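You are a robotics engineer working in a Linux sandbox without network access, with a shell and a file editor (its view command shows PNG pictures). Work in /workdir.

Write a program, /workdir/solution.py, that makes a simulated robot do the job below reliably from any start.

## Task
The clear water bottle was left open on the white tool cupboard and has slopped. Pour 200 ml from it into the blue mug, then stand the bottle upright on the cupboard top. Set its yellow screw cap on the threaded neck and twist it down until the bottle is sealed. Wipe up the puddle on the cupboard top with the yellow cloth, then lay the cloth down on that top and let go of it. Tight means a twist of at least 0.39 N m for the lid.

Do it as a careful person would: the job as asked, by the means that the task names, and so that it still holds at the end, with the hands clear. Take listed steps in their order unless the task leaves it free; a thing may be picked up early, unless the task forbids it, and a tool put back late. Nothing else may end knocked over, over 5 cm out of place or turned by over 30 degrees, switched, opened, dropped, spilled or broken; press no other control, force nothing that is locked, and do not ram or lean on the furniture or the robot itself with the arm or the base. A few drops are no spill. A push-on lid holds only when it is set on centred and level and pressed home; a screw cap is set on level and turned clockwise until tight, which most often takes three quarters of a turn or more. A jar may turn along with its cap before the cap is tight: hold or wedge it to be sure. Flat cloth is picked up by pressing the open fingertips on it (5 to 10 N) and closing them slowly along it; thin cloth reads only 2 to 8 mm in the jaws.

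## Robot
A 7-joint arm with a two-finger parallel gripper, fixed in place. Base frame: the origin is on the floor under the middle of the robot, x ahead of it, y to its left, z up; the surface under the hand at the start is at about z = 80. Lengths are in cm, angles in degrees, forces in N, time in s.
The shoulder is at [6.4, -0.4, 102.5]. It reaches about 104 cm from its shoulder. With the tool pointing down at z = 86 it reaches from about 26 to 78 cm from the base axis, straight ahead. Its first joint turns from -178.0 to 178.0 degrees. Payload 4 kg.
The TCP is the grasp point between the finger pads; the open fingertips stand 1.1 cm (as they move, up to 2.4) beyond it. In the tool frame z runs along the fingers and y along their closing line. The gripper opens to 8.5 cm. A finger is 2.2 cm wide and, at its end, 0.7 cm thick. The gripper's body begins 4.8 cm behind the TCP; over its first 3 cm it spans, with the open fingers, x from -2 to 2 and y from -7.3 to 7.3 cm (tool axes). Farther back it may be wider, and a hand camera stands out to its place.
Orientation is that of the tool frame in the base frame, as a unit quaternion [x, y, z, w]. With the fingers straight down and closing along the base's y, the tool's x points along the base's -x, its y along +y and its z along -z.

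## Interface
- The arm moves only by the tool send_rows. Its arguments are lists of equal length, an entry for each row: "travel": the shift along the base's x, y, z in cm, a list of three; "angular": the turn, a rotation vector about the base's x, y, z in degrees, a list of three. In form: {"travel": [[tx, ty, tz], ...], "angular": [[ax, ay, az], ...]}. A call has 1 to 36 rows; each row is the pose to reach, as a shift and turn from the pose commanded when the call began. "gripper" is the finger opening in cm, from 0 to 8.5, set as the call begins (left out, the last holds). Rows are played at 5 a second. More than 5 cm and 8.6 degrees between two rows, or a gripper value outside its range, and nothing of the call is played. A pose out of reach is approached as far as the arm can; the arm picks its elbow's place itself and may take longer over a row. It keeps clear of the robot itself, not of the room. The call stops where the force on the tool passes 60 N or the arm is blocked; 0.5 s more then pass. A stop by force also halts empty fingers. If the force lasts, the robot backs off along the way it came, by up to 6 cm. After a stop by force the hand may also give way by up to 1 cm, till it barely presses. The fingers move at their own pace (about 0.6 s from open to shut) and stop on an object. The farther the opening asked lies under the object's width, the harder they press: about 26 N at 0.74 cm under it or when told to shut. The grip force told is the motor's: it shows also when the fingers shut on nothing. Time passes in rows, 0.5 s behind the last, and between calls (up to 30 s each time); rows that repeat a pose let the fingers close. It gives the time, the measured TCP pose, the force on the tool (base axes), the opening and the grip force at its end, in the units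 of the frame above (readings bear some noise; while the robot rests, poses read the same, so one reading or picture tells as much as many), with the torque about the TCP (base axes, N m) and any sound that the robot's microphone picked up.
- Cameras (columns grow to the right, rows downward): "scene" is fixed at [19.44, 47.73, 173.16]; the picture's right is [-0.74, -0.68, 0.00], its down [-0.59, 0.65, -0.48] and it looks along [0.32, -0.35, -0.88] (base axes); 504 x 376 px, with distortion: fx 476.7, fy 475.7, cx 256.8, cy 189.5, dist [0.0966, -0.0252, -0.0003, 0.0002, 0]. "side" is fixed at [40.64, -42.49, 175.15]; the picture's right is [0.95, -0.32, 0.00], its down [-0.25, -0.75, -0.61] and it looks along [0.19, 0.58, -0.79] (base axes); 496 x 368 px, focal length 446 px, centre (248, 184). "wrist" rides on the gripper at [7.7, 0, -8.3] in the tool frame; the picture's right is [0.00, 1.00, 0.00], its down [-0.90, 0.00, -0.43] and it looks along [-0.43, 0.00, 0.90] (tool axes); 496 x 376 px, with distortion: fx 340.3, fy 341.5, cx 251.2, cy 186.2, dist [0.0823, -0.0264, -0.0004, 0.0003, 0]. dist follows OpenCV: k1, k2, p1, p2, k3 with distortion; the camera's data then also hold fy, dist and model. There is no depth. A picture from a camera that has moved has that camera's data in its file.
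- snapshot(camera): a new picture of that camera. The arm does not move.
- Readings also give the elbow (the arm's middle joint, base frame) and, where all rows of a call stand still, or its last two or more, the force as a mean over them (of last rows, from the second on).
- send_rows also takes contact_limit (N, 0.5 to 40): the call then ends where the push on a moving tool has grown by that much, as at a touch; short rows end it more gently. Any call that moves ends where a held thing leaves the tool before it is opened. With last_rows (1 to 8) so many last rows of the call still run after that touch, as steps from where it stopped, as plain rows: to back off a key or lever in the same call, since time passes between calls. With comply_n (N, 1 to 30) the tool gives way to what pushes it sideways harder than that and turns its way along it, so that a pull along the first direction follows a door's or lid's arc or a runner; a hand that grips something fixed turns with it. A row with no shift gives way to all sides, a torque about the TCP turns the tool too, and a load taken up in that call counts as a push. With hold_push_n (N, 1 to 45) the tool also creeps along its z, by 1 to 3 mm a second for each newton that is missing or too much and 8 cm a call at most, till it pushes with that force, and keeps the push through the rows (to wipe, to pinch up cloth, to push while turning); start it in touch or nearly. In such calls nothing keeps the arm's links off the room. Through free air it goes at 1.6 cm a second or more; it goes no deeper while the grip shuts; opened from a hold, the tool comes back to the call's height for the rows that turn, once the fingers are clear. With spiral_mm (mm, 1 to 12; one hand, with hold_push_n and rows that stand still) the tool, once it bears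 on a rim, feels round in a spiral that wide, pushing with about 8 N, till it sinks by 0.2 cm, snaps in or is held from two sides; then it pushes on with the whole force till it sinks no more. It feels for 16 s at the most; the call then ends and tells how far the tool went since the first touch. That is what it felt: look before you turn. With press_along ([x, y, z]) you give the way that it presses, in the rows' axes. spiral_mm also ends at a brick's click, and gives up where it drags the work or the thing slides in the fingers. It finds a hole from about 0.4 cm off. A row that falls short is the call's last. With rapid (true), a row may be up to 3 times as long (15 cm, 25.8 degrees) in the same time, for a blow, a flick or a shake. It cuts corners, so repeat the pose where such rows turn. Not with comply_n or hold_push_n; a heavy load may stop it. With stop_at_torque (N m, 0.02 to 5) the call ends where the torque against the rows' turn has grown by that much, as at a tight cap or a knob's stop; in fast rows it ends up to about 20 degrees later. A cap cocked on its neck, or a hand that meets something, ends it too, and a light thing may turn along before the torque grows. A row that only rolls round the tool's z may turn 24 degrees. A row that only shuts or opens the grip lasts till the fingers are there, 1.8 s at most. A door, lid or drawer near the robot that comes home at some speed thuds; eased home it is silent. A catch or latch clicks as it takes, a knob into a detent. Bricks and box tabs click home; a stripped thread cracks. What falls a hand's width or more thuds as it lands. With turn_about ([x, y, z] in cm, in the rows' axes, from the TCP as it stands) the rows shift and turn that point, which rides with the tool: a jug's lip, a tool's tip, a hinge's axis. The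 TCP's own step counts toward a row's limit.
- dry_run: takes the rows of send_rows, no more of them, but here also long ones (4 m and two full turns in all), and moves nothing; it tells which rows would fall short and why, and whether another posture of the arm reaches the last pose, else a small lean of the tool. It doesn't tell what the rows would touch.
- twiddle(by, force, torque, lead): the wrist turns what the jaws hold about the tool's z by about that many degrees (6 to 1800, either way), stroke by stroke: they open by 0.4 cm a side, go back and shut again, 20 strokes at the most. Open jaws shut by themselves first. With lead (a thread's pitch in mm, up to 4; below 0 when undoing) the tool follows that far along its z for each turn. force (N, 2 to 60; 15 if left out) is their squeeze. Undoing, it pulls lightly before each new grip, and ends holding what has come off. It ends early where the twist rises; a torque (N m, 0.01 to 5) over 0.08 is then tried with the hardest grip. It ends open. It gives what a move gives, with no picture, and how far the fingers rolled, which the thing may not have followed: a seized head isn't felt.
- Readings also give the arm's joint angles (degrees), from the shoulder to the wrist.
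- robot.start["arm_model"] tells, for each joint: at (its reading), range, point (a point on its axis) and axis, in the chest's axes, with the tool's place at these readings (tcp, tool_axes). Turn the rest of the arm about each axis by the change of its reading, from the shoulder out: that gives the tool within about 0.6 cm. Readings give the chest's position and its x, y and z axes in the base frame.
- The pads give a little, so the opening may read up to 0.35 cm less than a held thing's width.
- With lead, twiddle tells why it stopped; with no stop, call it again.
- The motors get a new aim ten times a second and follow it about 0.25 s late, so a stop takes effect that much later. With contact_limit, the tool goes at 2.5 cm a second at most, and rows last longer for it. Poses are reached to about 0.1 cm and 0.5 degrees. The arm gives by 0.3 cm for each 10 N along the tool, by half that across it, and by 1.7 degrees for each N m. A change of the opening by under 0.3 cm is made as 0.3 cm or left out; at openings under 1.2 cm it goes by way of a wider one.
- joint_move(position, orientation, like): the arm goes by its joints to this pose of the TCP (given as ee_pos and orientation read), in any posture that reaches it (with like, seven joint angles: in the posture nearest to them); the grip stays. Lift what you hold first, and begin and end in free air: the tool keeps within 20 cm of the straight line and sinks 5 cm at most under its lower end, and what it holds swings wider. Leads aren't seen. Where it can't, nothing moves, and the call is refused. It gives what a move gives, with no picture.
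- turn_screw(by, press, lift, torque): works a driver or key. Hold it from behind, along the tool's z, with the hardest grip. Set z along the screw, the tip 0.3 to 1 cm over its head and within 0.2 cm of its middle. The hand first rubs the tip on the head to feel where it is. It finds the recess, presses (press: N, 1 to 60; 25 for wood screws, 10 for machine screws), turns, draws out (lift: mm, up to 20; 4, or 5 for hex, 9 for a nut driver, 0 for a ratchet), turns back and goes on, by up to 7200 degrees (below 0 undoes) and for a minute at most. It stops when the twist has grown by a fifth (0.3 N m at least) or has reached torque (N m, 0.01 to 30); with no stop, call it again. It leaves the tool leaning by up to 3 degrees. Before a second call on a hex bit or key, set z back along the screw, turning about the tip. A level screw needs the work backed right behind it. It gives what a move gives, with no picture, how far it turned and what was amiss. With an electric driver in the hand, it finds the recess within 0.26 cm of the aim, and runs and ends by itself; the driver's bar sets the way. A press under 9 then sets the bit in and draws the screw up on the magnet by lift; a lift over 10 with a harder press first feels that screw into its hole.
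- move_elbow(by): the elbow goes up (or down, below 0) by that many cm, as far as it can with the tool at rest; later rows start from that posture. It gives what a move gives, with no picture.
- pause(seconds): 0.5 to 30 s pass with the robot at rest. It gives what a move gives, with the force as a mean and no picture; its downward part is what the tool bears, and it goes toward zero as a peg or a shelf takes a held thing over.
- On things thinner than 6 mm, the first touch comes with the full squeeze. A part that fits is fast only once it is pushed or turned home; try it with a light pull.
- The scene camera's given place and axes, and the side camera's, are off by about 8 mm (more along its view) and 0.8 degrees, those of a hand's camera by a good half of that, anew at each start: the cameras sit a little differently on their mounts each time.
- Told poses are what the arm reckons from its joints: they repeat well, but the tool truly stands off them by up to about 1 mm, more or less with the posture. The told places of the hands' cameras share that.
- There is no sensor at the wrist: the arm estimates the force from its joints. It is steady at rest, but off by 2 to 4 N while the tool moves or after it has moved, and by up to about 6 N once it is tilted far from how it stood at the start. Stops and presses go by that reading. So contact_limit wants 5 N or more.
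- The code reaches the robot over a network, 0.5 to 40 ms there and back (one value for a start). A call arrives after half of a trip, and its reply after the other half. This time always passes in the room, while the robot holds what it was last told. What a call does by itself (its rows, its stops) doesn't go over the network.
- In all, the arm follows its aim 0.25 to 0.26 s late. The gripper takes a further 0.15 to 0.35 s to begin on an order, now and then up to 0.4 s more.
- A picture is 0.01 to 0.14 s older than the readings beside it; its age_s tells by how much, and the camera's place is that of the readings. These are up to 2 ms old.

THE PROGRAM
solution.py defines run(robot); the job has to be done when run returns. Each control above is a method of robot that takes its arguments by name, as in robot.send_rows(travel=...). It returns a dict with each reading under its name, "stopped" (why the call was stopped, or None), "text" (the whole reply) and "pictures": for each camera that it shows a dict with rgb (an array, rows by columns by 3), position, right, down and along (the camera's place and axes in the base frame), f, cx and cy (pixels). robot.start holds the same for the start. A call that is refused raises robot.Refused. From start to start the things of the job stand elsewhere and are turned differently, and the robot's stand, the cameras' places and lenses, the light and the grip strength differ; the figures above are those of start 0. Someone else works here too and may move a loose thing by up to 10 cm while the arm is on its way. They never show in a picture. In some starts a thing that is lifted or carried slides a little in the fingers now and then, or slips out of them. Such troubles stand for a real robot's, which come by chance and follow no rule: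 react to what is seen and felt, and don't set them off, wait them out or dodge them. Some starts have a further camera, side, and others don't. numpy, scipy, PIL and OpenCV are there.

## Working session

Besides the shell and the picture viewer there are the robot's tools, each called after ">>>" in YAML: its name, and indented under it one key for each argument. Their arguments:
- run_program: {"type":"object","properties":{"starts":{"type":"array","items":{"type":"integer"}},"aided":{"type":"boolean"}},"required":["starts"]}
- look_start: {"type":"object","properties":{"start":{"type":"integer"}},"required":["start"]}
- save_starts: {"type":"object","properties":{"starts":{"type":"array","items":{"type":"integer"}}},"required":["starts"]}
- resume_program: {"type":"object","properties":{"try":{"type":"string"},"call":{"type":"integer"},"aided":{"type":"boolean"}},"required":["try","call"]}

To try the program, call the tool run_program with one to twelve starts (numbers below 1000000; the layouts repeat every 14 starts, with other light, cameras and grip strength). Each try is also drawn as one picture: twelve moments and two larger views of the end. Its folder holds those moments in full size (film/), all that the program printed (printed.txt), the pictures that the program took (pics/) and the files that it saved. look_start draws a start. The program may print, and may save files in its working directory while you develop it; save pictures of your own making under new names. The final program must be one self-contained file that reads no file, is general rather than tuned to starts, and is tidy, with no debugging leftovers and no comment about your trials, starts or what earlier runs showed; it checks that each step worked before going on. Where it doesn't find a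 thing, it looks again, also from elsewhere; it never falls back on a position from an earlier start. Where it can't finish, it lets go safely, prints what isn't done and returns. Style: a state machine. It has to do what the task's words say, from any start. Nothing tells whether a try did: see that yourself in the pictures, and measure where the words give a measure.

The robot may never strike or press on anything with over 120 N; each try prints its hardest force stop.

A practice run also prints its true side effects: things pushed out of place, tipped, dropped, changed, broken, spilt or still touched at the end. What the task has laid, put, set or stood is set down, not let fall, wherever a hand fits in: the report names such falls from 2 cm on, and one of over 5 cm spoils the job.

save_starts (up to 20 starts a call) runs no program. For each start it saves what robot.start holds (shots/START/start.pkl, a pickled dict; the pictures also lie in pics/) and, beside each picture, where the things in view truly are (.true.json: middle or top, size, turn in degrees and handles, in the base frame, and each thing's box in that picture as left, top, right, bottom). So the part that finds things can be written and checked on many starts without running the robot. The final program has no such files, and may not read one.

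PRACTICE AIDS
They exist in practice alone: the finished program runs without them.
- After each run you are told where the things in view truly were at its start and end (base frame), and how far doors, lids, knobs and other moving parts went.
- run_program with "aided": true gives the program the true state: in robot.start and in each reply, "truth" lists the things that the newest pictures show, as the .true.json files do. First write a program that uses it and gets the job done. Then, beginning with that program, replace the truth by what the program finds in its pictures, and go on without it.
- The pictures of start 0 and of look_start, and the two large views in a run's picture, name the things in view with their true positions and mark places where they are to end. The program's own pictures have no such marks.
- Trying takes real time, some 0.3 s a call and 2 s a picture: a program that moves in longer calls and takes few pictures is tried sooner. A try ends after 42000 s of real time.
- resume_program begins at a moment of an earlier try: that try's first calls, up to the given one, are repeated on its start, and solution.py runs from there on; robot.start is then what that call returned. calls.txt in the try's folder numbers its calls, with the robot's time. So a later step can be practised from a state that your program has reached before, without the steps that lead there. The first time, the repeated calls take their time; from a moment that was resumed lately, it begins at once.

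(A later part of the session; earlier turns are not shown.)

```bash
cd /workdir; cat src/p5_job.py | sed -n 1,330p
```

```text
from p4_job import *


# ------------------------------------------------------------------- the job

class Job:
    """The state machine. Each state is a method that returns the next one, or None at the end."""
    VISITS = 10  # to one state, at most
    WEIGHINGS = 4  # between two steps of the tilt
    FIRST_ML = 70  # of the step that starts the flow, at most
    TAPS = 30  # of the cap on the neck after one look, at most

    def __init__(self, robot):
        self.refused = robot.Refused
        self.arm, self.room = Arm(robot), Room()
        self.eyes = Eyes(robot, self.arm, self.room)
        self.moves = Moves(self.arm, Kinematics(robot.start), self.room)
        self.visits = Counter()
        self.to_do = ["pour the water", "stand the bottle up", "seal the bottle", "wipe up the puddle",
                      "lay the cloth down"]
        self.held = None  # name of what is in the fingers
        self.home = None  # tool pose at which that was picked up
        self.confirmed = False  # whether a thing hidden from the last look was then seen in its place from elsewhere
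        self.to_pour = True  # whether the mug is known to need more
        self.fill = USUAL_FILL  # ml in the bottle, and the doubt of that
        self.in_mug = 0.0
        self.stroke = None  # of the hand on the cap
        self.cap_in_hand = None  # middle of its underside, in the tool frame
        self.cap_look = None  # its yellow in the hand camera's picture
        self.cap_home = None  # where it lay
        self.wedge = None  # the way into the corner

    def run(self):
        state = self.survey
        try:
            while state:
                self.visits[state.__name__] += 1
                if self.visits[state.__name__] > self.VISITS:
                    raise Stuck(f"the step '{state.__name__}' keeps failing")
                state = state()
        except Exception as trouble:  # whatever it is, nothing may stay in the hand
            print(f"Stopped: {trouble}.")
            self.let_go()
        print(f"Not done: {', '.join(self.to_do)}." if self.to_do else "The job is done.")

    def finished(self, step):
        if step in self.to_do:
            self.to_do.remove(step)

    def let_go(self):
        """Puts what is held back where it came from, and takes the hand away."""
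        arm = self.arm
        with suppress(self.refused):
            if self.held:
                arm.move(self.home.raised_to(max(arm.pose.height, self.home.height + 2)), step=1.5, contact_limit=15)
                self.set_down(self.home.height + (2.0 if self.held == "cloth" else 0.0))
                arm.grip(min(arm.width + 2.5, 8.5))
            arm.move(arm.pose.moved(-6 * arm.pose.R[:, 2]), contact_limit=10)

    # ---------------------------------------------------- getting about, looking

    @staticmethod
    def need(plan, aim):
        if plan is None:
            raise Stuck(f"the arm finds no way to {aim}")
        return plan

    def travel(self, plan, opening):
        """Takes the empty hand to where a plan begins."""
        arm, kinematics = self.arm, self.moves.kinematics
        route = self.moves.planner.joint_route(arm.joints, plan.joints, arm.width)
        for pose, joints in zip([*map(kinematics.pose, route[:-1]), plan.path[0]], route):
            try:
                arrived = arm.swing(pose, joints)
            except self.refused:
                arrived = arm.play([*map(kinematics.pose, np.linspace(arm.joints, joints, 20)[1:-1]), pose, pose],
                                   contact_limit=20)
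            if not arrived:
                raise Stuck("the arm was stopped on its way")
        if abs(opening - arm.width) > 0.3:
            arm.grip(opening, rows=2)

    def look_at(self, target, distance, turn=-15, pitch=62, roll=0):
        self.travel(self.need(self.moves.view(self.eyes.pose_for, target, distance, turn, pitch, roll), "look"), 8.5)
        return self.eyes.look()

    def search(self, name):
        """Looks for a thing where it was last, then all over the top; gives the picture that shows it."""
        last, height = self.room.place_of(name), dict(bottle=16.0, mug=5.0).get(name, 0.0)
        spots = [] if last is None else [(last + height * UP, 50 if name == "cloth" else 36, -20, 70)]
        spots += [(self.room.point(u, v, height / 2), 50, turn, 70)
                  for u, v, turn in ((-22, 5, 0), (-2, -8, -30), (-14, 10, -50), (-26, -8, 20), (20, -8, -45))]
        for spot in spots:
            view = self.look_at(*spot)
            if name in view.found:
                return view
        raise Stuck(f"the {name} is nowhere to be seen")

    def find(self, name):
        """Looks for a thing from here, and else from elsewhere."""
        if name not in self.eyes.look().found:
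            self.search(name)

    def last_look(self, name, aimed_at):
        """The small shift that a thing needs after one more look, or None if it has to be planned for anew."""
        before = dict(self.room.places)
        if name not in self.eyes.look().found and not self.confirmed:
            self.search(name)
            self.confirmed = apart(self.room.places[name], aimed_at) < 0.7
            return None
        self.confirmed = False
        shift = self.room.places[name] - aimed_at
        others_stand = all(apart(place, self.room.places[other]) < 1.5 for other, place in before.items())
        return shift if np.linalg.norm(shift) < 0.7 and others_stand else None

    def set_down(self, height):
        """Lowers what is held until it bears, at a little under that height of the TCP at the latest."""
        arm = self.arm
        for _ in range(3):
            before = arm.force[2]
            if not arm.touch(min(height - 0.25 - arm.pose.height, 0) * UP) or arm.pose.height < height + 0.2:
                return
            if arm.force[2] - before > 5:
                return

    # ------------------------------------------------------------------ survey

    def survey(self):
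        """Finds the cupboard and the things on it."""
        eyes, room = self.eyes, self.room
        if not eyes.guess_cupboard():
            return self.look_round
        views = []
        for u, v, h, *how in ((-21, 7, 6, 50, -10, 70, 0), (3, -6, 0, 44, -35, 68, 0), (-23, 11, 9, 42, -40, 60, -90)):
            views.append(self.look_at(room.point(u, v, h), *how))
            fit = eyes.fit_cupboard()
        if fit < 0.5:
            return self.look_round
        for name in ("puddle", "cloth"):
            if not any(name in view.found for view in views):
                self.search(name)
        for name in 2 * ("mug", "bottle", "cap"):
            if not eyes.is_sure_of(name):
                self.search(name)
        eyes.renew_fixed()
        eyes.learn_blue()
        return self.take_bottle

    def look_round(self):
        """Takes new pictures, with the hand turned and a little higher."""
        arm = self.arm
        arm.move(arm.pose.turned(UP, np.copysign(50, arm.joints[6]), arm.pose.p).moved(2 * UP), contact_limit=15)
        self.eyes.snap()
        self.eyes.renew_fixed()
        return self.survey

    # ----------------------------------------------------------------- pouring

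    def take_bottle(self):
        arm, moves, aimed_at = self.arm, self.moves, self.room.places["bottle"]
        plan = self.need(moves.grasp(), "grasp the bottle")
        moves.grip_pitch, opening = plan.detail
        moves.grip_height = GRASP_HEIGHT
        self.travel(plan, opening)
        shift = self.last_look("bottle", aimed_at)
        if shift is None:
            return self.take_bottle
        leaning = self.room.bottle_may_lean()
        if leaning:
            shift += 0.7 * unit(self.room.place_of("cloth") - aimed_at)
        grasp = plan.path[-1].moved(shift)
        arm.move(grasp.backed(5.5))
        arm.move(grasp, grasp, step=1.2)
        arm.grip(5.3, rows=5)
        if not 5.45 < arm.width < 6.4:
            self.leave_bottle()
            return self.take_bottle
        self.held, self.home = "bottle", grasp
        self.eyes.forget("bottle")
        lifted = grasp.moved(CARRY_HEIGHT * UP)
        if not (self.carry([lifted]) and self.carry([lifted.backed(5.5)])):
            return self.save_bottle
        return self.pour if self.to_pour and not leaning else self.stand_bottle

    def holds_bottle(self):
        """Whether the bottle is still in the fingers and has not slid far down; notes how far it has."""
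        arm, moves = self.arm, self.moves
        if arm.width < 5.45:
            return False
        height = self.eyes.height_of_grip(arm.pose.R @ pointing(0, moves.grip_pitch).T @ pointing(0, 0),
                                          moves.grip_height)
        if height is None or height < moves.grip_height + 1.1:
            return True
        moves.grip_height = height
        return False

    def carry(self, poses):
        """Moves the bottle gently, a short leg at a time; False as soon as it has slipped."""
        rows = through([self.arm.pose, *poses], 1.2)
        for leg in np.array_split(np.arange(len(rows)), int(np.ceil(len(rows) / 7))):
            self.arm.play([rows[i] for i in leg])
            if not self.holds_bottle():
                return False
        return True

    def save_bottle(self):
        """A bottle that has slid is stood down, to be taken anew. On the cloth's edge it could topple,
        so from near there it is first carried clear, if the fingers still have it by its body."""
        arm, height = self.arm, self.moves.grip_height
        if arm.width > 5.45:
            if height < GRASP_HEIGHT + 2.6 and self.room.on_cloth(arm.pose.p, 5.4):
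                arm.move(arm.pose.raised_to(height + CARRY_HEIGHT), step=1.0)
                return self.stand_bottle
            self.set_down(GRASP_HEIGHT)
        self.leave_bottle()
        return self.take_bottle

    def leave_bottle(self):
        arm = self.arm
        arm.grip(8.5)
        self.held = None
        self.eyes.forget("bottle")
        self.room.places["bottle"] = at_height(arm.pose.p, 0)
        arm.move(arm.pose.backed(6), arm.pose.backed(9).moved(11 * UP), step=2.0)
        self.find("bottle")

    def pour(self):
        arm = self.arm
        way, heading, side = self.need(self.moves.pour(), "pour").detail
        if not self.carry(way):
            return self.save_bottle
        pose_at, flow = partial(self.moves.pour_pose, heading, side), Flow(*self.fill)
        tilt = flow.safe_tilt
        arm.play([pose_at(angle) for angle in np.linspace(0, tilt, 20)])
        if self.holds_bottle():
            if self.visits["pour"] > 4 or not self.eyes.mug_has_moved():
                tilt = self.meter_out(flow, pose_at, tilt)
                self.in_mug, self.fill = self.in_mug + flow.poured, (flow.remaining, 15.0)
            self.to_pour = False
        arm.play([pose_at(angle) for angle in np.linspace(tilt, 0, 18)])
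        return self.stand_bottle if self.holds_bottle() else self.save_bottle

    def meter_out(self, flow, pose_at, tilt):
        """Tips the bottle in a few steps, weighing it between them; gives the tilt it ends at.

        A large pour cannot be reckoned closely, so it is aimed a little short."""
        arm, upright = self.arm, pose_at(0).R.T @ UP
        wanted = np.interp(TARGET_ML - self.in_mug, [0, 30, TARGET_ML], [0, 30, 0.87 * TARGET_ML])

        def true_tilt():
            return np.degrees(np.arccos((arm.pose.R @ upright)[2]))

        def turn(tilts, rows):
            arm.play([pose_at(angle) for angle in tilts])
            flow.turned(rows, true_tilt(), arm.time)
            return tilts[-1]

        flow.time, flow.tilt, weighings = arm.time, tilt, self.WEIGHINGS
        for _ in range(40):
            soon, later = flow.outcomes(0, [1.1, 3.5])
            if soon > wanted or arm.width < 5.45:
                break
            if weighings >= self.WEIGHINGS and tilt < 97 and later < wanted:
                amount = wanted + 5 if flow.poured > 15 else min(wanted + 5, flow.poured + self.FIRST_ML)
                steps = np.arange(1, 98.6 - tilt, 0.5)
                step = np.interp(amount, flow.outcomes(steps, 3.8, caution=1), steps)
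                rows = int(np.ceil(step / flow.ON))
                tilt, weighings = turn(np.linspace(tilt, tilt + step, rows + 1)[1:], rows), 0
            else:
                arm.rest()
                flow.weighed(arm.force[2], true_tilt(), arm.time)
                weighings += 1
        wait = np.abs(flow.outcomes(0, flow.ROW * np.arange(7)) - wanted).argmin()
        return turn([tilt] * wait + [tilt - flow.BACK * row for row in range(1, 7)], 6)

    def stand_bottle(self):
        plan = self.need(self.moves.stand(), "stand the bottle up")
        if not self.carry(plan.detail):
            return self.save_bottle
        self.set_down(plan.path[0].height)
        self.leave_bottle()
        return self.take_bottle if self.to_pour or self.room.bottle_may_lean() else self.check_mug

    def check_mug(self):
        """Reads the mug's level until two views agree; what is missing is poured after."""
        readings = []
        for turn, pitch in ((10, 54), (-35, 58), (-60, 52), (35, 62)):
            view = self.look_at(at_height(self.room.places["mug"], 7), 24, turn, pitch)
            reading = water_in_mug(view if "mug" in view.found else self.search("mug"))
            if reading is None:
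                continue
            if agreeing := [other for other in readings if abs(other - reading) < 6]:
                self.in_mug = np.mean([reading, *agreeing])
                break
            readings.append(reading)
        if self.in_mug < TARGET_ML - 8 and self.visits["check_mug"] < 4:
            self.eyes.renew_fixed()
            self.eyes.learn_blue()
            self.to_pour = True
            return self.take_bottle
        self.finished("stand the bottle up")
        if abs(self.in_mug - TARGET_ML) < 20:
            self.finished("pour the water")
        print(f"The mug holds {self.in_mug:.0f} ml.")
        return self.take_cap

    # ----------------------------------------------------------------- capping

    def take_cap(self):
        if self.room.cap_lies_open:
            return self.turn_cap_over
        arm, aimed_at = self.arm, self.room.places["cap"]
        plan = self.need(self.moves.pick_cap(), "pick the cap up")
        self.travel(plan, CAP_OPENING)
        shift = self.last_look("cap", aimed_at)
        if shift is None or self.room.cap_lies_open:
            return self.take_cap
        grip, high, self.stroke = plan.detail
        grip = grip.moved(shift)
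        arm.move(grip.moved(1.5 * UP), grip.moved(0.5 * UP), grip, grip, step=2.0)
        arm.settle_at(grip)
        arm.grip(2.5)
        self.held, self.home, self.cap_home = "cap", grip, self.room.places["cap"]
        self.cap_in_hand = arm.pose.to_local(self.cap_home) * [1, 0, 1]
        view = self.eyes.snap()
        self.cap_look = view.yellow * view.paint(cylinder(self.cap_home, CAP_RADIUS + 0.3, CAP_HEIGHT + 0.3, -0.1))
        if not self.holds_cap():
            return self.put_cap_back
        self.eyes.forget("cap")
        arm.move(grip.moved(2 * UP), high)
```

```bash
cd /workdir; cat src/p5_job.py | sed -n 330,640p
```

```text
        arm.move(grip.moved(2 * UP), high)
        return self.set_cap

    def turn_cap_over(self):
        """Turns a cap that has fallen with its open side up, by way of its edge."""
        arm, aimed_at = self.arm, self.room.places["cap"]
        plan = self.need(self.moves.turn_over(), "turn the cap over")
        self.travel(plan, CAP_OPENING)
        shift = self.last_look("cap", aimed_at)
        if shift is None or not self.room.cap_lies_open:
            return self.take_cap
        grip, first, back, second = plan.detail
        grip = grip.moved(shift)
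        for reach, turn in (([grip.moved(-1.5 * grip.R[:, 2]), grip], first), (back, second)):
            arm.move(*reach, reach[-1], step=1.5)
            arm.settle_at(reach[-1])
            arm.grip(2.5)
            if not self.holds_cap():
                break
            arm.move(*turn, turn[-1], step=1.5)
            if not self.holds_cap():
                break
            arm.settle_at(turn[-1])
            arm.grip(4.2)
        return self.look_for_cap

    def look_for_cap(self):
        """Takes the hand away from a cap that it has put down or lost."""
        arm = self.arm
        self.eyes.forget("cap")
        self.room.places["cap"] = at_height(arm.pose.to_base([0, 0, fingertip(arm.width)]), 0)
        arm.grip(CAP_OPENING)
        self.held = None
        arm.move(arm.pose.moved(5 * UP))
        self.search("cap")
        return self.take_cap

    def holds_cap(self):
        return 2.85 < self.arm.width < 3.45

    def cap_sits_well(self, view):
        """Whether the cap is still where it was gripped."""
        return self.holds_cap() and (view.yellow * self.cap_look).sum() > 0.9 * (self.cap_look ** 2).sum()

    def put_cap_back(self):
        """Sets a cap that sits badly in the fingers down again, to take it anew."""
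        arm = self.arm
        if self.holds_cap():
            arm.move(arm.pose.raised_to(max(arm.pose.height, BOTTLE_HEIGHT + 5)))
            arm.move(self.home.raised_to(arm.pose.height))
            self.set_down(self.home.height)
            if arm.pose.height > BOTTLE_HEIGHT:  # the cap had caught on the neck and has brought the bottle along
                return self.cap_is_on
        return self.look_for_cap

    def over_neck(self, height):
        """Tool pose that holds the cap's underside at that height on the bottle's axis."""
        axes = pointing(self.stroke.heading, 90 - self.stroke.lean)
        return Pose(at_height(self.room.places["bottle"], height) - axes @ self.cap_in_hand, axes)

    def set_cap(self):
        arm, aimed_at = self.arm, self.room.places["bottle"]
        arm.move(sighting(aimed_at, self.over_neck(0).R, PAST_CAP))
        view = self.eyes.look(skip=("cap",))
        if "bottle" not in view.found or apart(self.room.places["bottle"], aimed_at) > 1.5:
            return self.put_cap_back
        if not self.cap_sits_well(view):
            return self.put_cap_back
        if self.tap_cap_on():
            return self.cap_is_on
        arm.move(arm.pose.moved(2 * UP))
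        return self.set_cap if self.visits["set_cap"] % 2 else self.put_cap_back

    def tap_cap_on(self, cell=0.03):
        """The cap has under a millimetre of play, and rubbing it round only drags the bottle along. So it
        is tapped on the rim, each time where the neck most likely is, until it sinks; False if it does not."""
        arm, foot = self.arm, self.room.places["bottle"]
        x, y = np.mgrid[-0.6:0.6:cell, -0.6:0.6:cell]
        chance = (0.15 ** 2 + x * x + y * y) ** -2

        def underside():
            return arm.pose.to_base(self.cap_in_hand) - foot

        def tap(shift, rim):
            above = self.over_neck(rim + 0.35).moved(shift)
            arm.move(arm.pose.raised_to(max(arm.pose.height, above.height)), above, above, step=1.5)
            arm.touch(-1.25 * UP, limit=5, step=0.125)

        tap(0.5 * direction(self.stroke.heading), BOTTLE_HEIGHT + 0.3)  # off the middle, to feel the rim's height
        arm.press(6, -UP, rows=4)
        self.unload(-UP)
        rims = [underside()[2]]
        for _ in range(self.TAPS):
            if not self.holds_cap() or abs(rims[-1] - BOTTLE_HEIGHT) > 0.8:
                break
            likeliest, rim = cv2.GaussianBlur(chance, (0, 0), 0.05 / cell).argmax(), np.median(rims[-5:])
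            tap([x.flat[likeliest], y.flat[likeliest], 0], max(rim, rims[-1]))
            if underside()[2] < rim - 0.12:
                arm.press(8, -UP)
                self.unload(-UP)
                if underside()[2] < rim - 0.4:
                    return self.holds_cap()
            at_x, at_y, height = underside()
            chance[np.hypot(x - at_x, y - at_y) < 0.08] *= 0.2
            rims.append(height)
        return False

    def cap_is_on(self):
        self.eyes.shapes["bottle"] = CAPPED
        self.eyes.shapes.pop("cap", None)
        self.leave_cap()
        return self.thread_cap

    def unload(self, along):
        """Takes the push along a direction off, so that the hand stays put when it opens."""
        for _ in range(4):
            push = -self.arm.force @ along
            if push < 3.5:
                return
            self.arm.play([self.arm.pose.moved(-0.045 * push * along)] * 2)

    def thread_cap(self):
        """Runs the cap down stroke by stroke. Once it seats, the bottle merely turns along."""
        arm, aimed_at = self.arm, self.room.places["bottle"]
        plan = self.need(self.moves.thread(), "turn the cap")
        self.travel(plan, 4.6)
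        shift = self.last_look("bottle", aimed_at)
        if shift is None:
            return self.thread_cap
        heading, lean, span = plan.detail
        axis = at_height(aimed_at + shift, CAP_SEAT + 0.15)
        start = cap_grip(axis, heading, lean, 0.25)
        self.cap_in_hand = start.to_local(axis)
        arm.move(start.moved(2.5 * UP), start, start, step=1.5)
        for _ in range(int(np.ceil(430 / span))):
            arm.grip(0, rows=3)
            arm.press(8, -UP, rows=4)
            arm.press(8, -UP, arc(arm.pose, -UP, span, axis))
            self.unload(-UP)
            arm.grip(4.6, rows=2)
            arm.play([*arc(start, -UP, span, axis)[::-1], start, start])
        self.leave_cap()
        return self.tighten_cap

    def tighten_cap(self):
        """Carries the bottle by its cap to where it can be tilted into the corner."""
        arm, aimed_at = self.arm, self.room.places["bottle"]
        plan = self.need(self.moves.wedge(), "wedge the bottle in the corner")
        self.travel(plan, 4.6)
        shift = self.last_look("bottle", aimed_at)
        if shift is None:
            return self.tighten_cap
        self.wedge = plan.detail
        grip, stood = self.wedge.grip.moved(shift), self.wedge.stood
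        arm.move(grip.moved(1.5 * UP), grip, grip, step=1.5)
        arm.settle_at(grip)
        arm.grip(0)
        self.held, self.home = "bottle", stood
        self.cap_in_hand = arm.pose.to_local(at_height(aimed_at + shift, CAP_SEAT)) * [1, 0, 1]
        arm.move(grip.moved(1.2 * UP), step=0.4)
        if self.holds_cap():
            arm.move(stood.moved(1.2 * UP), step=1.0)
        if not self.holds_cap():
            return self.regrip_cap
        if not arm.touch(-2.0 * UP, limit=7, step=0.15):
            return self.cap_came_off
        return self.twist_in_corner if arm.pose.height < stood.height + 0.3 else self.regrip_cap

    def leave_cap(self):
        """Opens the fingers on the bottle's cap and looks where the bottle stands."""
        arm, under = self.arm, self.arm.pose.to_base(self.cap_in_hand)
        arm.grip(4.8)
        self.held = None
        arm.move(arm.pose.moved(3 * UP), sighting(under, arm.pose.R))
        self.eyes.forget("bottle")
        self.room.places["bottle"] = at_height(under, 0)
        self.find("bottle")

    def regrip_cap(self):
        """Stands a bottle that has slid in the fingers down, to take it anew."""
        if self.holds_cap():
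            self.set_down(self.home.height)
        self.leave_cap()
        return self.tighten_cap

    def cap_came_off(self):
        """The bottle did not come along, so the thread has not taken: the cap has to be set on anew."""
        self.held, self.home = "cap", Pose(self.cap_home - self.arm.pose.R @ self.cap_in_hand, self.arm.pose.R)
        self.eyes.shapes = dict(SHAPES)
        self.eyes.current.pop("bottle", None)
        return self.put_cap_back

    def twist_in_corner(self):
        arm, (_, stood, tilting, away, slide) = self.arm, self.wedge
        on_axis, down = self.cap_in_hand, stood.R.T @ -UP
        self.home = stood
        arm.play([stood, *tilting])
        wedged = arm.touch(-(slide + 2.5) * away, limit=12, step=0.5)
        twist = self.twist(on_axis, down) if wedged and self.holds_cap() else 0.0
        turned = tilting[-1].R.T @ arm.pose.R
        back = [Pose(pose.to_base(on_axis - turned @ on_axis), pose.R @ turned) for pose in [*tilting[::-1], stood]]
        arm.move(back[0], step=0.7)
        arm.play(back)
        arm.touch(-1.2 * UP)
        self.leave_cap()
        if twist < TIGHT_NM and self.visits["twist_in_corner"] < 3:
            return self.tighten_cap
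        if twist >= TIGHT_NM:
            self.finished("seal the bottle")
        print(f"The cap took a twist of {twist:.2f} N m.")
        return self.check_puddle

    def twist(self, on_axis, down):
        """Turns the cap of the wedged bottle in strokes, pushing ever harder; gives the greatest twist felt."""
        arm, touched, twists = self.arm, self.arm.pose.p, [0.0]
        axis = arm.pose.R @ down

        def turning(degrees, step):
            return arc(arm.pose, axis, degrees, arm.pose.to_base(on_axis), step)

        def pads_slip():
            return (arm.pose.p - touched) @ axis > 0.55

        for push in min(arm.squeeze, 36.0) * np.array([0.86, 0.98, 1.08]):
            arm.press(push, axis, rows=12)
            idle, turned = arm.torque @ axis, 0.0
            while turned < WEDGE_TWIST and not pads_slip():
                arm.press(push, axis, turning(WEDGE_TWIST / 2, 2.0))
                twists.append(idle - arm.torque @ axis)
                turned += WEDGE_TWIST / 2
            slipped = pads_slip()
            self.unload(axis)
            if slipped:
                break
            arm.play(turning(-turned, 4.0))
        return max(twists)

    # ------------------------------------------------------------------ wiping

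    def check_puddle(self):
        """Takes a fresh look at the puddle and at what stands beside it."""
        self.look_at(self.room.place_of("puddle") + 6 * self.room.frame.R[:, 0], 46, -35, 68)
        return self.take_cloth

    def take_cloth(self):
        arm = self.arm
        self.search("cloth")
        plan = self.need(self.moves.pinch(), "pick the cloth up")
        self.travel(plan, CLOTH_OPENING)
        if self.eyes.cloth_has_moved():
            return self.take_cloth
        pinch = plan.path[-1]
        arm.move(pinch.moved(3 * UP))
        arm.touch(-3.5 * UP, limit=5, step=0.2)
        arm.press(7, -UP, rows=5)
        for opening in (5.2, 3.9, 2.6, 1.3, 0):
            arm.press(7, -UP, rows=4, gripper=opening)
        self.held, self.home = "cloth", pinch
        arm.move(arm.pose.moved(5 * UP), step=1.0)
        arm.move(plan.path[0], step=2.0)
        return self.wipe if self.holds_cloth() else self.take_cloth

    def holds_cloth(self):
        if self.arm.width < 0.15:
            self.held = None
        return self.held is not None

    def wipe(self):
        arm = self.arm
        (above, poses), lifted = self.need(self.moves.wipe(), "wipe").detail, arm.pose
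        arm.move(above, poses[0].moved(1.5 * UP), step=2.0)
        if self.holds_cloth():
            arm.press(7, -UP, rows=8)
            for goal in [*poses[1:], *poses[-2::-1]]:
                arm.press(7, -UP, through([arm.pose, goal.raised_to(arm.pose.height)], 0.9))
        arm.move(arm.pose.raised_to(lifted.height), lifted, step=2.0)
        return self.lay_cloth if self.holds_cloth() else self.take_cloth

    def lay_cloth(self):
        arm = self.arm
        arm.move(arm.pose.raised_to(5.5), step=1.5)
        arm.touch(-2.0 * UP, limit=5)
        arm.grip(6.0)
        self.held = None
        arm.move(arm.pose.moved(15 * UP))
        return self.check_top

    def check_top(self):
        """Sees that the cloth lies on the top and that the puddle is gone."""
        self.search("cloth")
        self.finished("lay the cloth down")
        place = self.room.place_of("puddle")
        self.eyes.forget("puddle")
        wet = self.look_at(place, 36, -35, 68).found.get("puddle")
        if wet is None or apart(wet, place) > 14:
            self.finished("wipe up the puddle")
        elif self.visits["check_top"] < 3:
            return self.take_cloth
        return None


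def run(robot):
    Job(robot).run()
```

```bash
cd /workdir; cat src/p2_vision.py
```

```text
from p1_core import *


# -------------------------------------------------------------------- seeing

class View:
    """A picture with its camera (x right, y down, z along) and its colours."""

    def __init__(self, picture):
        axes = np.column_stack([picture["right"], picture["down"], picture["along"]])
        self.told = Pose(np.array(picture["position"], float), Rotation.from_matrix(axes).as_matrix())
        self.camera = self.told
        self.lens = np.array([[picture["f"], 0, picture["cx"]],
                              [0, picture.get("fy", picture["f"]), picture["cy"]], [0, 0, 1]], float)
        self.distortion = np.array(picture.get("dist", np.zeros(5)), float)
        rgb = np.asarray(picture["rgb"], np.float32) + 4
        grey = rgb[(rgb.min(2) > 0.7 * rgb.max(2)) & (rgb.min(2) > 60) & (rgb.max(2) < 254)]
        cast = np.median(grey / grey.mean(1, keepdims=True), axis=0) if len(grey) > 500 else np.ones(3)
        self.rgb = rgb / cast.astype(np.float32)
        red, green, blue = self.rgb.transpose(2, 0, 1)
        brightest = np.maximum(self.rgb.max(2), 45)
        yellowness = (np.minimum(red, green) - blue) / brightest
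        self.yellow = np.clip((yellowness - 0.2) / 0.25, 0, 1)
        self.pale_yellow = np.clip((yellowness - 0.11) / 0.2, 0, 1)  # thin things blur into what is behind them
        self.blue = np.clip(((blue - np.maximum(red, 0.7 * green)) / brightest - 0.25) / 0.25, 0, 1)
        self.light = np.log(self.rgb.mean(2))
        self.tint = np.log((green + blue) / (2 * red))  # water is a little blue-green
        self.clear = np.ones(red.shape, np.float32)  # 0 where the hand is in the way
        self.found = {}  # name -> place of each thing that shows

    @cached_property
    def amber(self):
        """The yellow without the cloth, which has a very even hue; the cap's is a little off it."""
        _, labels, stats, _ = cv2.connectedComponentsWithStats(np.uint8(self.yellow > 0.1))
        cloth = (labels > 0) & (stats[labels, cv2.CC_STAT_AREA] > 4000)
        if not cloth.any():
            return self.yellow
        hue = cv2.GaussianBlur(np.log(self.rgb[..., 0] / self.rgb[..., 1]), (0, 0), 1.5)
        unlike = np.clip(np.abs(hue - np.median(hue[cloth])) / 0.011 - 1, 0, 1) * self.yellow
        return np.where(cloth, cv2.morphologyEx(unlike, cv2.MORPH_OPEN, np.ones((9, 9))), self.yellow)

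    def project(self, points):
        """Pixels of points in the base frame; far outside for what is beside or behind the camera."""
        x, y, z = np.moveaxis(self.camera.to_local(points), -1, 0)
        outside = np.hypot(x, y) > 1.3 * z
        x, y = x / np.maximum(z, 1e-6), y / np.maximum(z, 1e-6)
        k1, k2, p1, p2, k3 = self.distortion
        r2 = np.minimum(x * x + y * y, 2.0)
        gain = 1 + r2 * (k1 + r2 * (k2 + r2 * k3))
        column = x * gain + 2 * p1 * x * y + p2 * (r2 + 2 * x * x)
        row = y * gain + 2 * p2 * x * y + p1 * (r2 + 2 * y * y)
        pixels = np.stack([column, row], -1) * np.diag(self.lens)[:2] + self.lens[:2, 2]
        return np.where(outside[..., None], np.clip(pixels * 3, -3000, 3000) - (z <= 0)[..., None] * 9000, pixels)

    def slopes(self, pixels):
        """Rays through pixels in the camera's axes, each with z = 1."""
        flat = cv2.undistortPoints(np.array(pixels, float).reshape(-1, 1, 2), self.lens, self.distortion)[:, 0]
        return np.column_stack([flat, np.ones(len(flat))])

    def on_level(self, pixels, height):
        """Where the rays through pixels meet a level above the cupboard top."""
        rays = self.slopes(pixels) @ self.camera.R.T
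        return self.camera.p + rays * ((TOP + height - self.camera.p[2]) / rays[:, 2:])

    def sample(self, image, points):
        """An image's values at a table of points, NaN where they do not show."""
        pixels = self.project(points).astype(np.float32)
        return cv2.remap(np.where(self.clear > 0, image, np.float32(np.nan)), pixels[..., 0], pixels[..., 1],
                         cv2.INTER_LINEAR, borderValue=np.nan)

    def paint(self, points):
        """Mask of the convex body with these corners."""
        mask = np.zeros(self.clear.shape, np.uint8)
        hull = cv2.convexHull(np.round(self.project(points) * 16).astype(np.int32))
        return cv2.fillConvexPoly(mask, hull, 255, cv2.LINE_AA, 4).astype(np.float32) / 255

    def hide_fingers(self, tool, opening):
        half, tip = opening / 2, fingertip(opening)
        for side in (-1, 1):
            corners = [(x * wide, side * (half + y), z) for x in (-1, 1)
                       for wide, z, out in ((1.5, tip + 0.3, 1.2), (1.7, -1.5, 2.4), (2.2, -3.0, 2.8))
                       for y in (-0.35, out)]
            self.clear[self.paint(tool.to_base(corners)) > 0] = 0


# Round things: colour, radius, heights of the coloured part's foot and top, radius of the
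# opening on top, and the least fit at which the thing counts as seen.
Shape = namedtuple("Shape", "colour radius low high mouth least")
SHAPES = dict(
    cap=Shape("amber", CAP_RADIUS - 0.03, 0.0, CAP_HEIGHT - 0.05, 0.0, 0.45),
    bottle=Shape("pale_yellow", RING_RADIUS, RING_HEIGHT, RING_HEIGHT + 0.45, 1.3, 0.25),
    mug=Shape("blue", MUG_RADIUS, 0.2, MUG_HEIGHT, 3.6, 0.22),
    tape=Shape("blue", TAPE_RADIUS, 0.0, TAPE_HEIGHT, 4.1, 0.55))
CAPPED = Shape("yellow", CAP_RADIUS - 0.03, RING_HEIGHT, CAP_SEAT + CAP_HEIGHT - 0.05, 0.0, 0.45)


def match_shape(view, shape, foot):
    """Slides a round thing's outline over its colour; gives how well it fits and where its foot is."""
    middle = (shape.low + shape.high) / 2
    colour = getattr(view, shape.colour) * view.clear
    for reach in (0.8, 0.25, 0.1):
        anchor = view.project(at_height(foot, middle))
        size = view.lens[0, 0] * shape.radius / np.linalg.norm(at_height(foot, middle) - view.camera.p)
        ends = cylinder(foot, shape.radius, shape.high, shape.low)
        body = view.paint(ends)
        if not 3 < size < 150 or body.sum() < 20:
            return 0.0, foot
        coloured = body * (1 - view.paint(circle(at_height(foot, shape.high), shape.mouth)) * (shape.mouth > 0))
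        width = 2 * int(max(2, size / 4)) + 1
        around = cv2.dilate(body, cv2.getStructuringElement(cv2.MORPH_ELLIPSE, (width, width))) - coloured
        x, y, w, h = cv2.boundingRect(np.uint8(coloured + around > 0))
        pad = int(max(3, reach * size))
        window = np.pad(colour, pad)[y:y + h + 2 * pad, x:x + w + 2 * pad]
        fits = cv2.matchTemplate(cv2.GaussianBlur(window, (0, 0), 1.2),
                                 (coloured - around)[y:y + h, x:x + w], cv2.TM_CCORR)
        foot = at_height(view.on_level(anchor + peak(fits) - pad, middle)[0], 0)
    pixels = view.project(ends)
    whole = (pixels > 1).all() and (pixels < np.array(colour.shape[::-1]) - 2).all()
    if not whole or (coloured * view.clear).sum() < 0.93 * coloured.sum():
        return 0.0, foot
    return (colour * coloured).sum() / coloured.sum() - 1.5 * (colour * around).sum() / around.sum(), foot


def peak(scores):
    """Column and row of the highest score, to a fraction of a cell."""
    row, column = np.array(np.unravel_index(scores[1:-1, 1:-1].argmax(), np.subtract(scores.shape, 2))) + 1
    lines = scores[row, column - 1:column + 2], scores[row - 1:row + 2, column]
    return np.array([column, row]) + [np.clip((c - a) / max(4 * b - 2 * a - 2 * c, 1e-6), -1, 1) for a, b, c in lines]


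def refine(scores, guess, steps, reach=4):
    """The best of ever finer grids round a guess, and its score."""
    grid = np.array(list(product(range(-reach, reach + 1), repeat=len(guess))), float)
    for step in steps:
        guesses = guess + grid * step
        found = scores(guesses)
        guess = guesses[found.argmax()]
    return guess, found.max()


def blobs(mask, least):
    """Outlines of a mask's patches of at least so many pixels, the largest first."""
    outlines, _ = cv2.findContours(np.uint8(mask), cv2.RETR_EXTERNAL, cv2.CHAIN_APPROX_NONE)
    sized = [(cv2.contourArea(cv2.convexHull(outline)), outline[:, 0]) for outline in outlines]
    return [outline for area, outline in sorted(sized, key=lambda pair: -pair[0]) if area >= least]


def furniture_marks(gap):
    """Pairs of points on the furniture, so far apart, of which the first looks darker than the second."""
    left, right, front, high = CABINET_LEFT, CABINET_RIGHT, CABINET_FRONT, CABINET_HEIGHT
    pairs = []

    def add(start, end, count, dark, bright):
        pairs.extend((point + dark, point + bright) for point in np.linspace(start, end, count))

    half = gap / 2
    for side in (-1, 1):
        add((side * HALF_WIDTH, -17, 0), (side * HALF_WIDTH, 10, 0), 7, (side * half, 0, 0), (-side * half, 0, 0))
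    add((-37, HALF_DEPTH, 0), (left - 2, HALF_DEPTH, 0), 16, (0, min(half, 1), 0), (0, -half, 0))
    drawers = (right - left - 1.3) / 4, (high - 0.5) / 3
    if gap > 1.5:
        add((-37, -HALF_DEPTH - 2, 0), (37, -HALF_DEPTH - 2, 0), 16, (0, -half, 0), (0, half, 0))
        add((left + 2, front, 0), (right - 2, front, 0), 12, (0, 0, 3.5), (0, -gap, 0))
        add((left + 2, front, high), (right - 2, front, high), 12, (0, 0, -4.5), (0, gap, 0))
        for u, out in ((left, -1), (right, 1)):
            add((u, front, 4), (u, front, high - 5), 8, (-3 * out, 0, 0), (half * out, 0, 0))
        for column, row in product(range(4), range(3)):
            u, h = left + 0.65 + (column + 0.5) * drawers[0], row * drawers[1]
            add((u, front, h), (u, front, h), 1, (0, -0.8, 5.3), (0, 0, 7.6))
        return np.array(pairs)
    for side in (-1, 1):
        add((-37, -HALF_DEPTH - 0.15, 0), (37, -HALF_DEPTH - 0.15, 0), 24, (0, 0, 0), (0, side * gap, 0))
        for column, row in product(range(5), range(3)):
            u, h = left + 0.65 + column * drawers[0], row * drawers[1]
            if 0 <= column + side / 2 <= 4:
                add((u, front, h + 1.8), (u, front, h + 4.2), 2, (side * gap, 0, 0), (0, 0, 0))
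        for column, row in product(range(4), range(4)):
            u, h = left + 0.65 + (column + 0.5) * drawers[0], 0.25 + row * drawers[1]
            if 0 <= row + side / 2 <= 3:
                add((u - 3.6, front, h), (u + 3.6, front, h), 2, (0, 0, side * gap), (0, 0, 0))
    return np.array(pairs)


def frame_at(place):
    """The cupboard's frame for a place given as (x, y, heading)."""
    return Pose(at_height(place, 0), rotation(UP, place[2]))


def furniture_scores(views, marks, blur, places):
    """How well the furniture's marks show for each of its places (x, y, heading)."""
    total = np.zeros(len(places))
    for view in views:
        light = cv2.GaussianBlur(view.light, (0, 0), blur)
        for index in np.array_split(np.arange(len(places)), len(places) // 1500 + 1):
            points = marks.reshape(-1, 3) @ rotation(UP, places[index, 2]).transpose(0, 2, 1)
            points += np.column_stack([places[index, :2], np.full(len(index), TOP)])[:, None]
            seen = view.sample(light, points)
            total[index] += np.nansum(np.tanh((seen[:, 1::2] - seen[:, ::2]) / 0.25), axis=1)
    return total / len(marks)


def refine_furniture(views, place, stages):
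    """Narrows the furniture's place down in stages of (gap of the marks, step, blur); gives it with its score."""
    for gap, step, blur in stages:
        scores = partial(furniture_scores, views, furniture_marks(gap), blur)
        place, score = refine(scores, place, [step * np.array([1, 1, 1.6])], 3)
    return place, score


def search_furniture(views, cloth):
    """The furniture's place, given a point on its top and that its front faces the robot."""
    u, v, heading = np.array(list(product(np.arange(-34, 35, 2.0), np.arange(-14, 15, 2.0), range(0, 360, 4)))).T
    turns = rotation(UP, heading)
    middles = cloth - u[:, None] * turns[:, :, 0] - v[:, None] * turns[:, :, 1]
    facing = (middles[:, :2] * turns[:, :2, 1]).sum(1) > HALF_DEPTH + 10
    places = np.column_stack([middles[:, :2], heading])[facing]
    scores = furniture_scores(views, furniture_marks(4.0), 3.0, places)
    refined = [refine_furniture(views, places[i], [(2.0, 0.6, 1.5)]) for i in np.argsort(-scores)[:12]]
    return max(refined, key=itemgetter(1))[0]


def round_edge(view, image, contrast, radius, middles, mask=None):
    """How clearly an image falls off outwards across a level circle, for each middle that it may have."""
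    inner, outer = (middles[:, None] + circle(np.zeros(3), radius + beyond, 72) for beyond in (-0.09, 0.09))
    steps = np.tanh((view.sample(image, inner) - view.sample(image, outer)) / contrast)
    if mask is not None:
        steps *= view.sample(mask, outer)
    return np.nansum(steps, axis=1) / steps.shape[1]


def match_cap_on_cloth(view, foot):
    """On the cloth the cap's shadow shares its hue, so it is found by its bright top edge; gives fit and foot."""
    def scores(places):
        tops = np.column_stack([places, np.full(len(places), TOP + CLOTH_HEIGHT + CAP_HEIGHT)])
        return round_edge(view, view.light, 0.08, CAP_RADIUS - 0.07, tops)

    place, fit = refine(scores, foot[:2], (0.15, 0.04), 7)
    return fit, at_height(place, 0)


def cap_lies_open(view, raised):
    """Whether the cap, so far above the top, lies open side up: then its middle is darker than its rim."""
    top = at_height(view.found["cap"], raised + CAP_HEIGHT)
    rim, *hollow = view.sample(view.light, np.array([circle(top, radius) for radius in (1.42, 1.1, 0.8, 0.5)]))
    return np.nanmedian(rim) - np.nanmean(hollow) > 0.2


def water_in_mug(view):
    """What the mug holds (ml), by the depth of the water's edge under the rim; None if no edge shows."""
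    whiteness = cv2.GaussianBlur(np.log(view.rgb[..., 0] / view.rgb[..., 2]), (0, 0), 0.7)

    def rim_at(offsets):
        return at_height(view.found["mug"], MUG_HEIGHT) + offsets @ view.camera.R.T

    offset, _ = refine(lambda offsets: round_edge(view, whiteness, 0.4, MUG_RADIUS - 0.1, rim_at(offsets)),
                       np.zeros(3), np.outer([1, 0.35, 0.12], [0.12, 0.12, 0.4]), 5)
    rim, depths = rim_at(offset), np.arange(0.6, MUG_HEIGHT - MUG_FLOOR, 0.02)
    scores = round_edge(view, cv2.GaussianBlur(view.tint, (0, 0), 1.2), 0.08, MUG_BORE, rim - np.outer(depths, UP),
                        view.paint(circle(rim, MUG_BORE + 0.1)))
    if scores.max() < 0.07:
        return None
    weights = np.maximum(scores - 0.7 * scores.max(), 0) * (np.abs(depths - depths[scores.argmax()]) < 0.4)
    return np.pi * MUG_BORE ** 2 * (MUG_HEIGHT - MUG_FLOOR - np.average(depths, weights=weights))


def has_crisp_edge(view, outline):
    """Whether the light steps up across most of an outline on the top; a shadow fades out instead."""
    across = np.cross(np.roll(outline, -2, axis=0) - np.roll(outline, 2, axis=0), UP)
    across *= np.sign(((outline - middle_of(outline)) * across).sum())
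    across /= np.maximum(np.linalg.norm(across, axis=1, keepdims=True), 1e-6)
    outer, inner = view.sample(cv2.GaussianBlur(view.light, (0, 0), 0.8),
                               np.stack([outline + 0.6 * across, outline - 0.3 * across]))
    return np.mean(outer - inner > 0.05) > 0.65


def wet_patches(view, room, cell=0.25):
    """Outlines of the crisp patches on the top that are darker and bluer than the paint round them."""
    u, v = np.meshgrid(np.arange(1.5 - HALF_WIDTH, HALF_WIDTH - 1.5, cell),
                       np.arange(0.7 - HALF_DEPTH, HALF_DEPTH - 2, cell))
    points = room.frame.to_base(np.stack([u, v, 0 * u], -1))
    cabinet = list(product((CABINET_LEFT - 1, CABINET_RIGHT + 1), (CABINET_FRONT - 2, WALL), (0, CABINET_HEIGHT)))
    hidden = view.paint(room.frame.to_base(cabinet)) + cv2.dilate(view.yellow + view.blue, np.ones((7, 7)))
    for _, foot, radius, height in room.cylinders():
        hidden += view.paint(cylinder(foot, radius + 0.6, height))
    bare = view.sample(hidden, points) < 0.1
    if bare.sum() * cell ** 2 < 100:
        return []
    wet = bare
    for image, least in ((-view.light, 0.04), (view.tint, 0.02)):
        values = view.sample(cv2.GaussianBlur(image, (0, 0), 1.5), points)
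        values = np.where(bare, values - np.median(values[bare]), 0) / least
        paint = cv2.medianBlur(np.uint8(np.clip(128 + 10 * values, 0, 255)), int(9 / cell) * 2 + 1)
        wet = wet & (values - (paint - 128.0) / 10 > 1)
    wet = cv2.morphologyEx(np.uint8(wet), cv2.MORPH_OPEN, np.ones((4, 4)))
    patches = [points[outline[:, 1], outline[:, 0]] for outline in blobs(wet, 1.5 / cell ** 2)]
    return [patch for patch in patches if has_crisp_edge(view, patch)]
```

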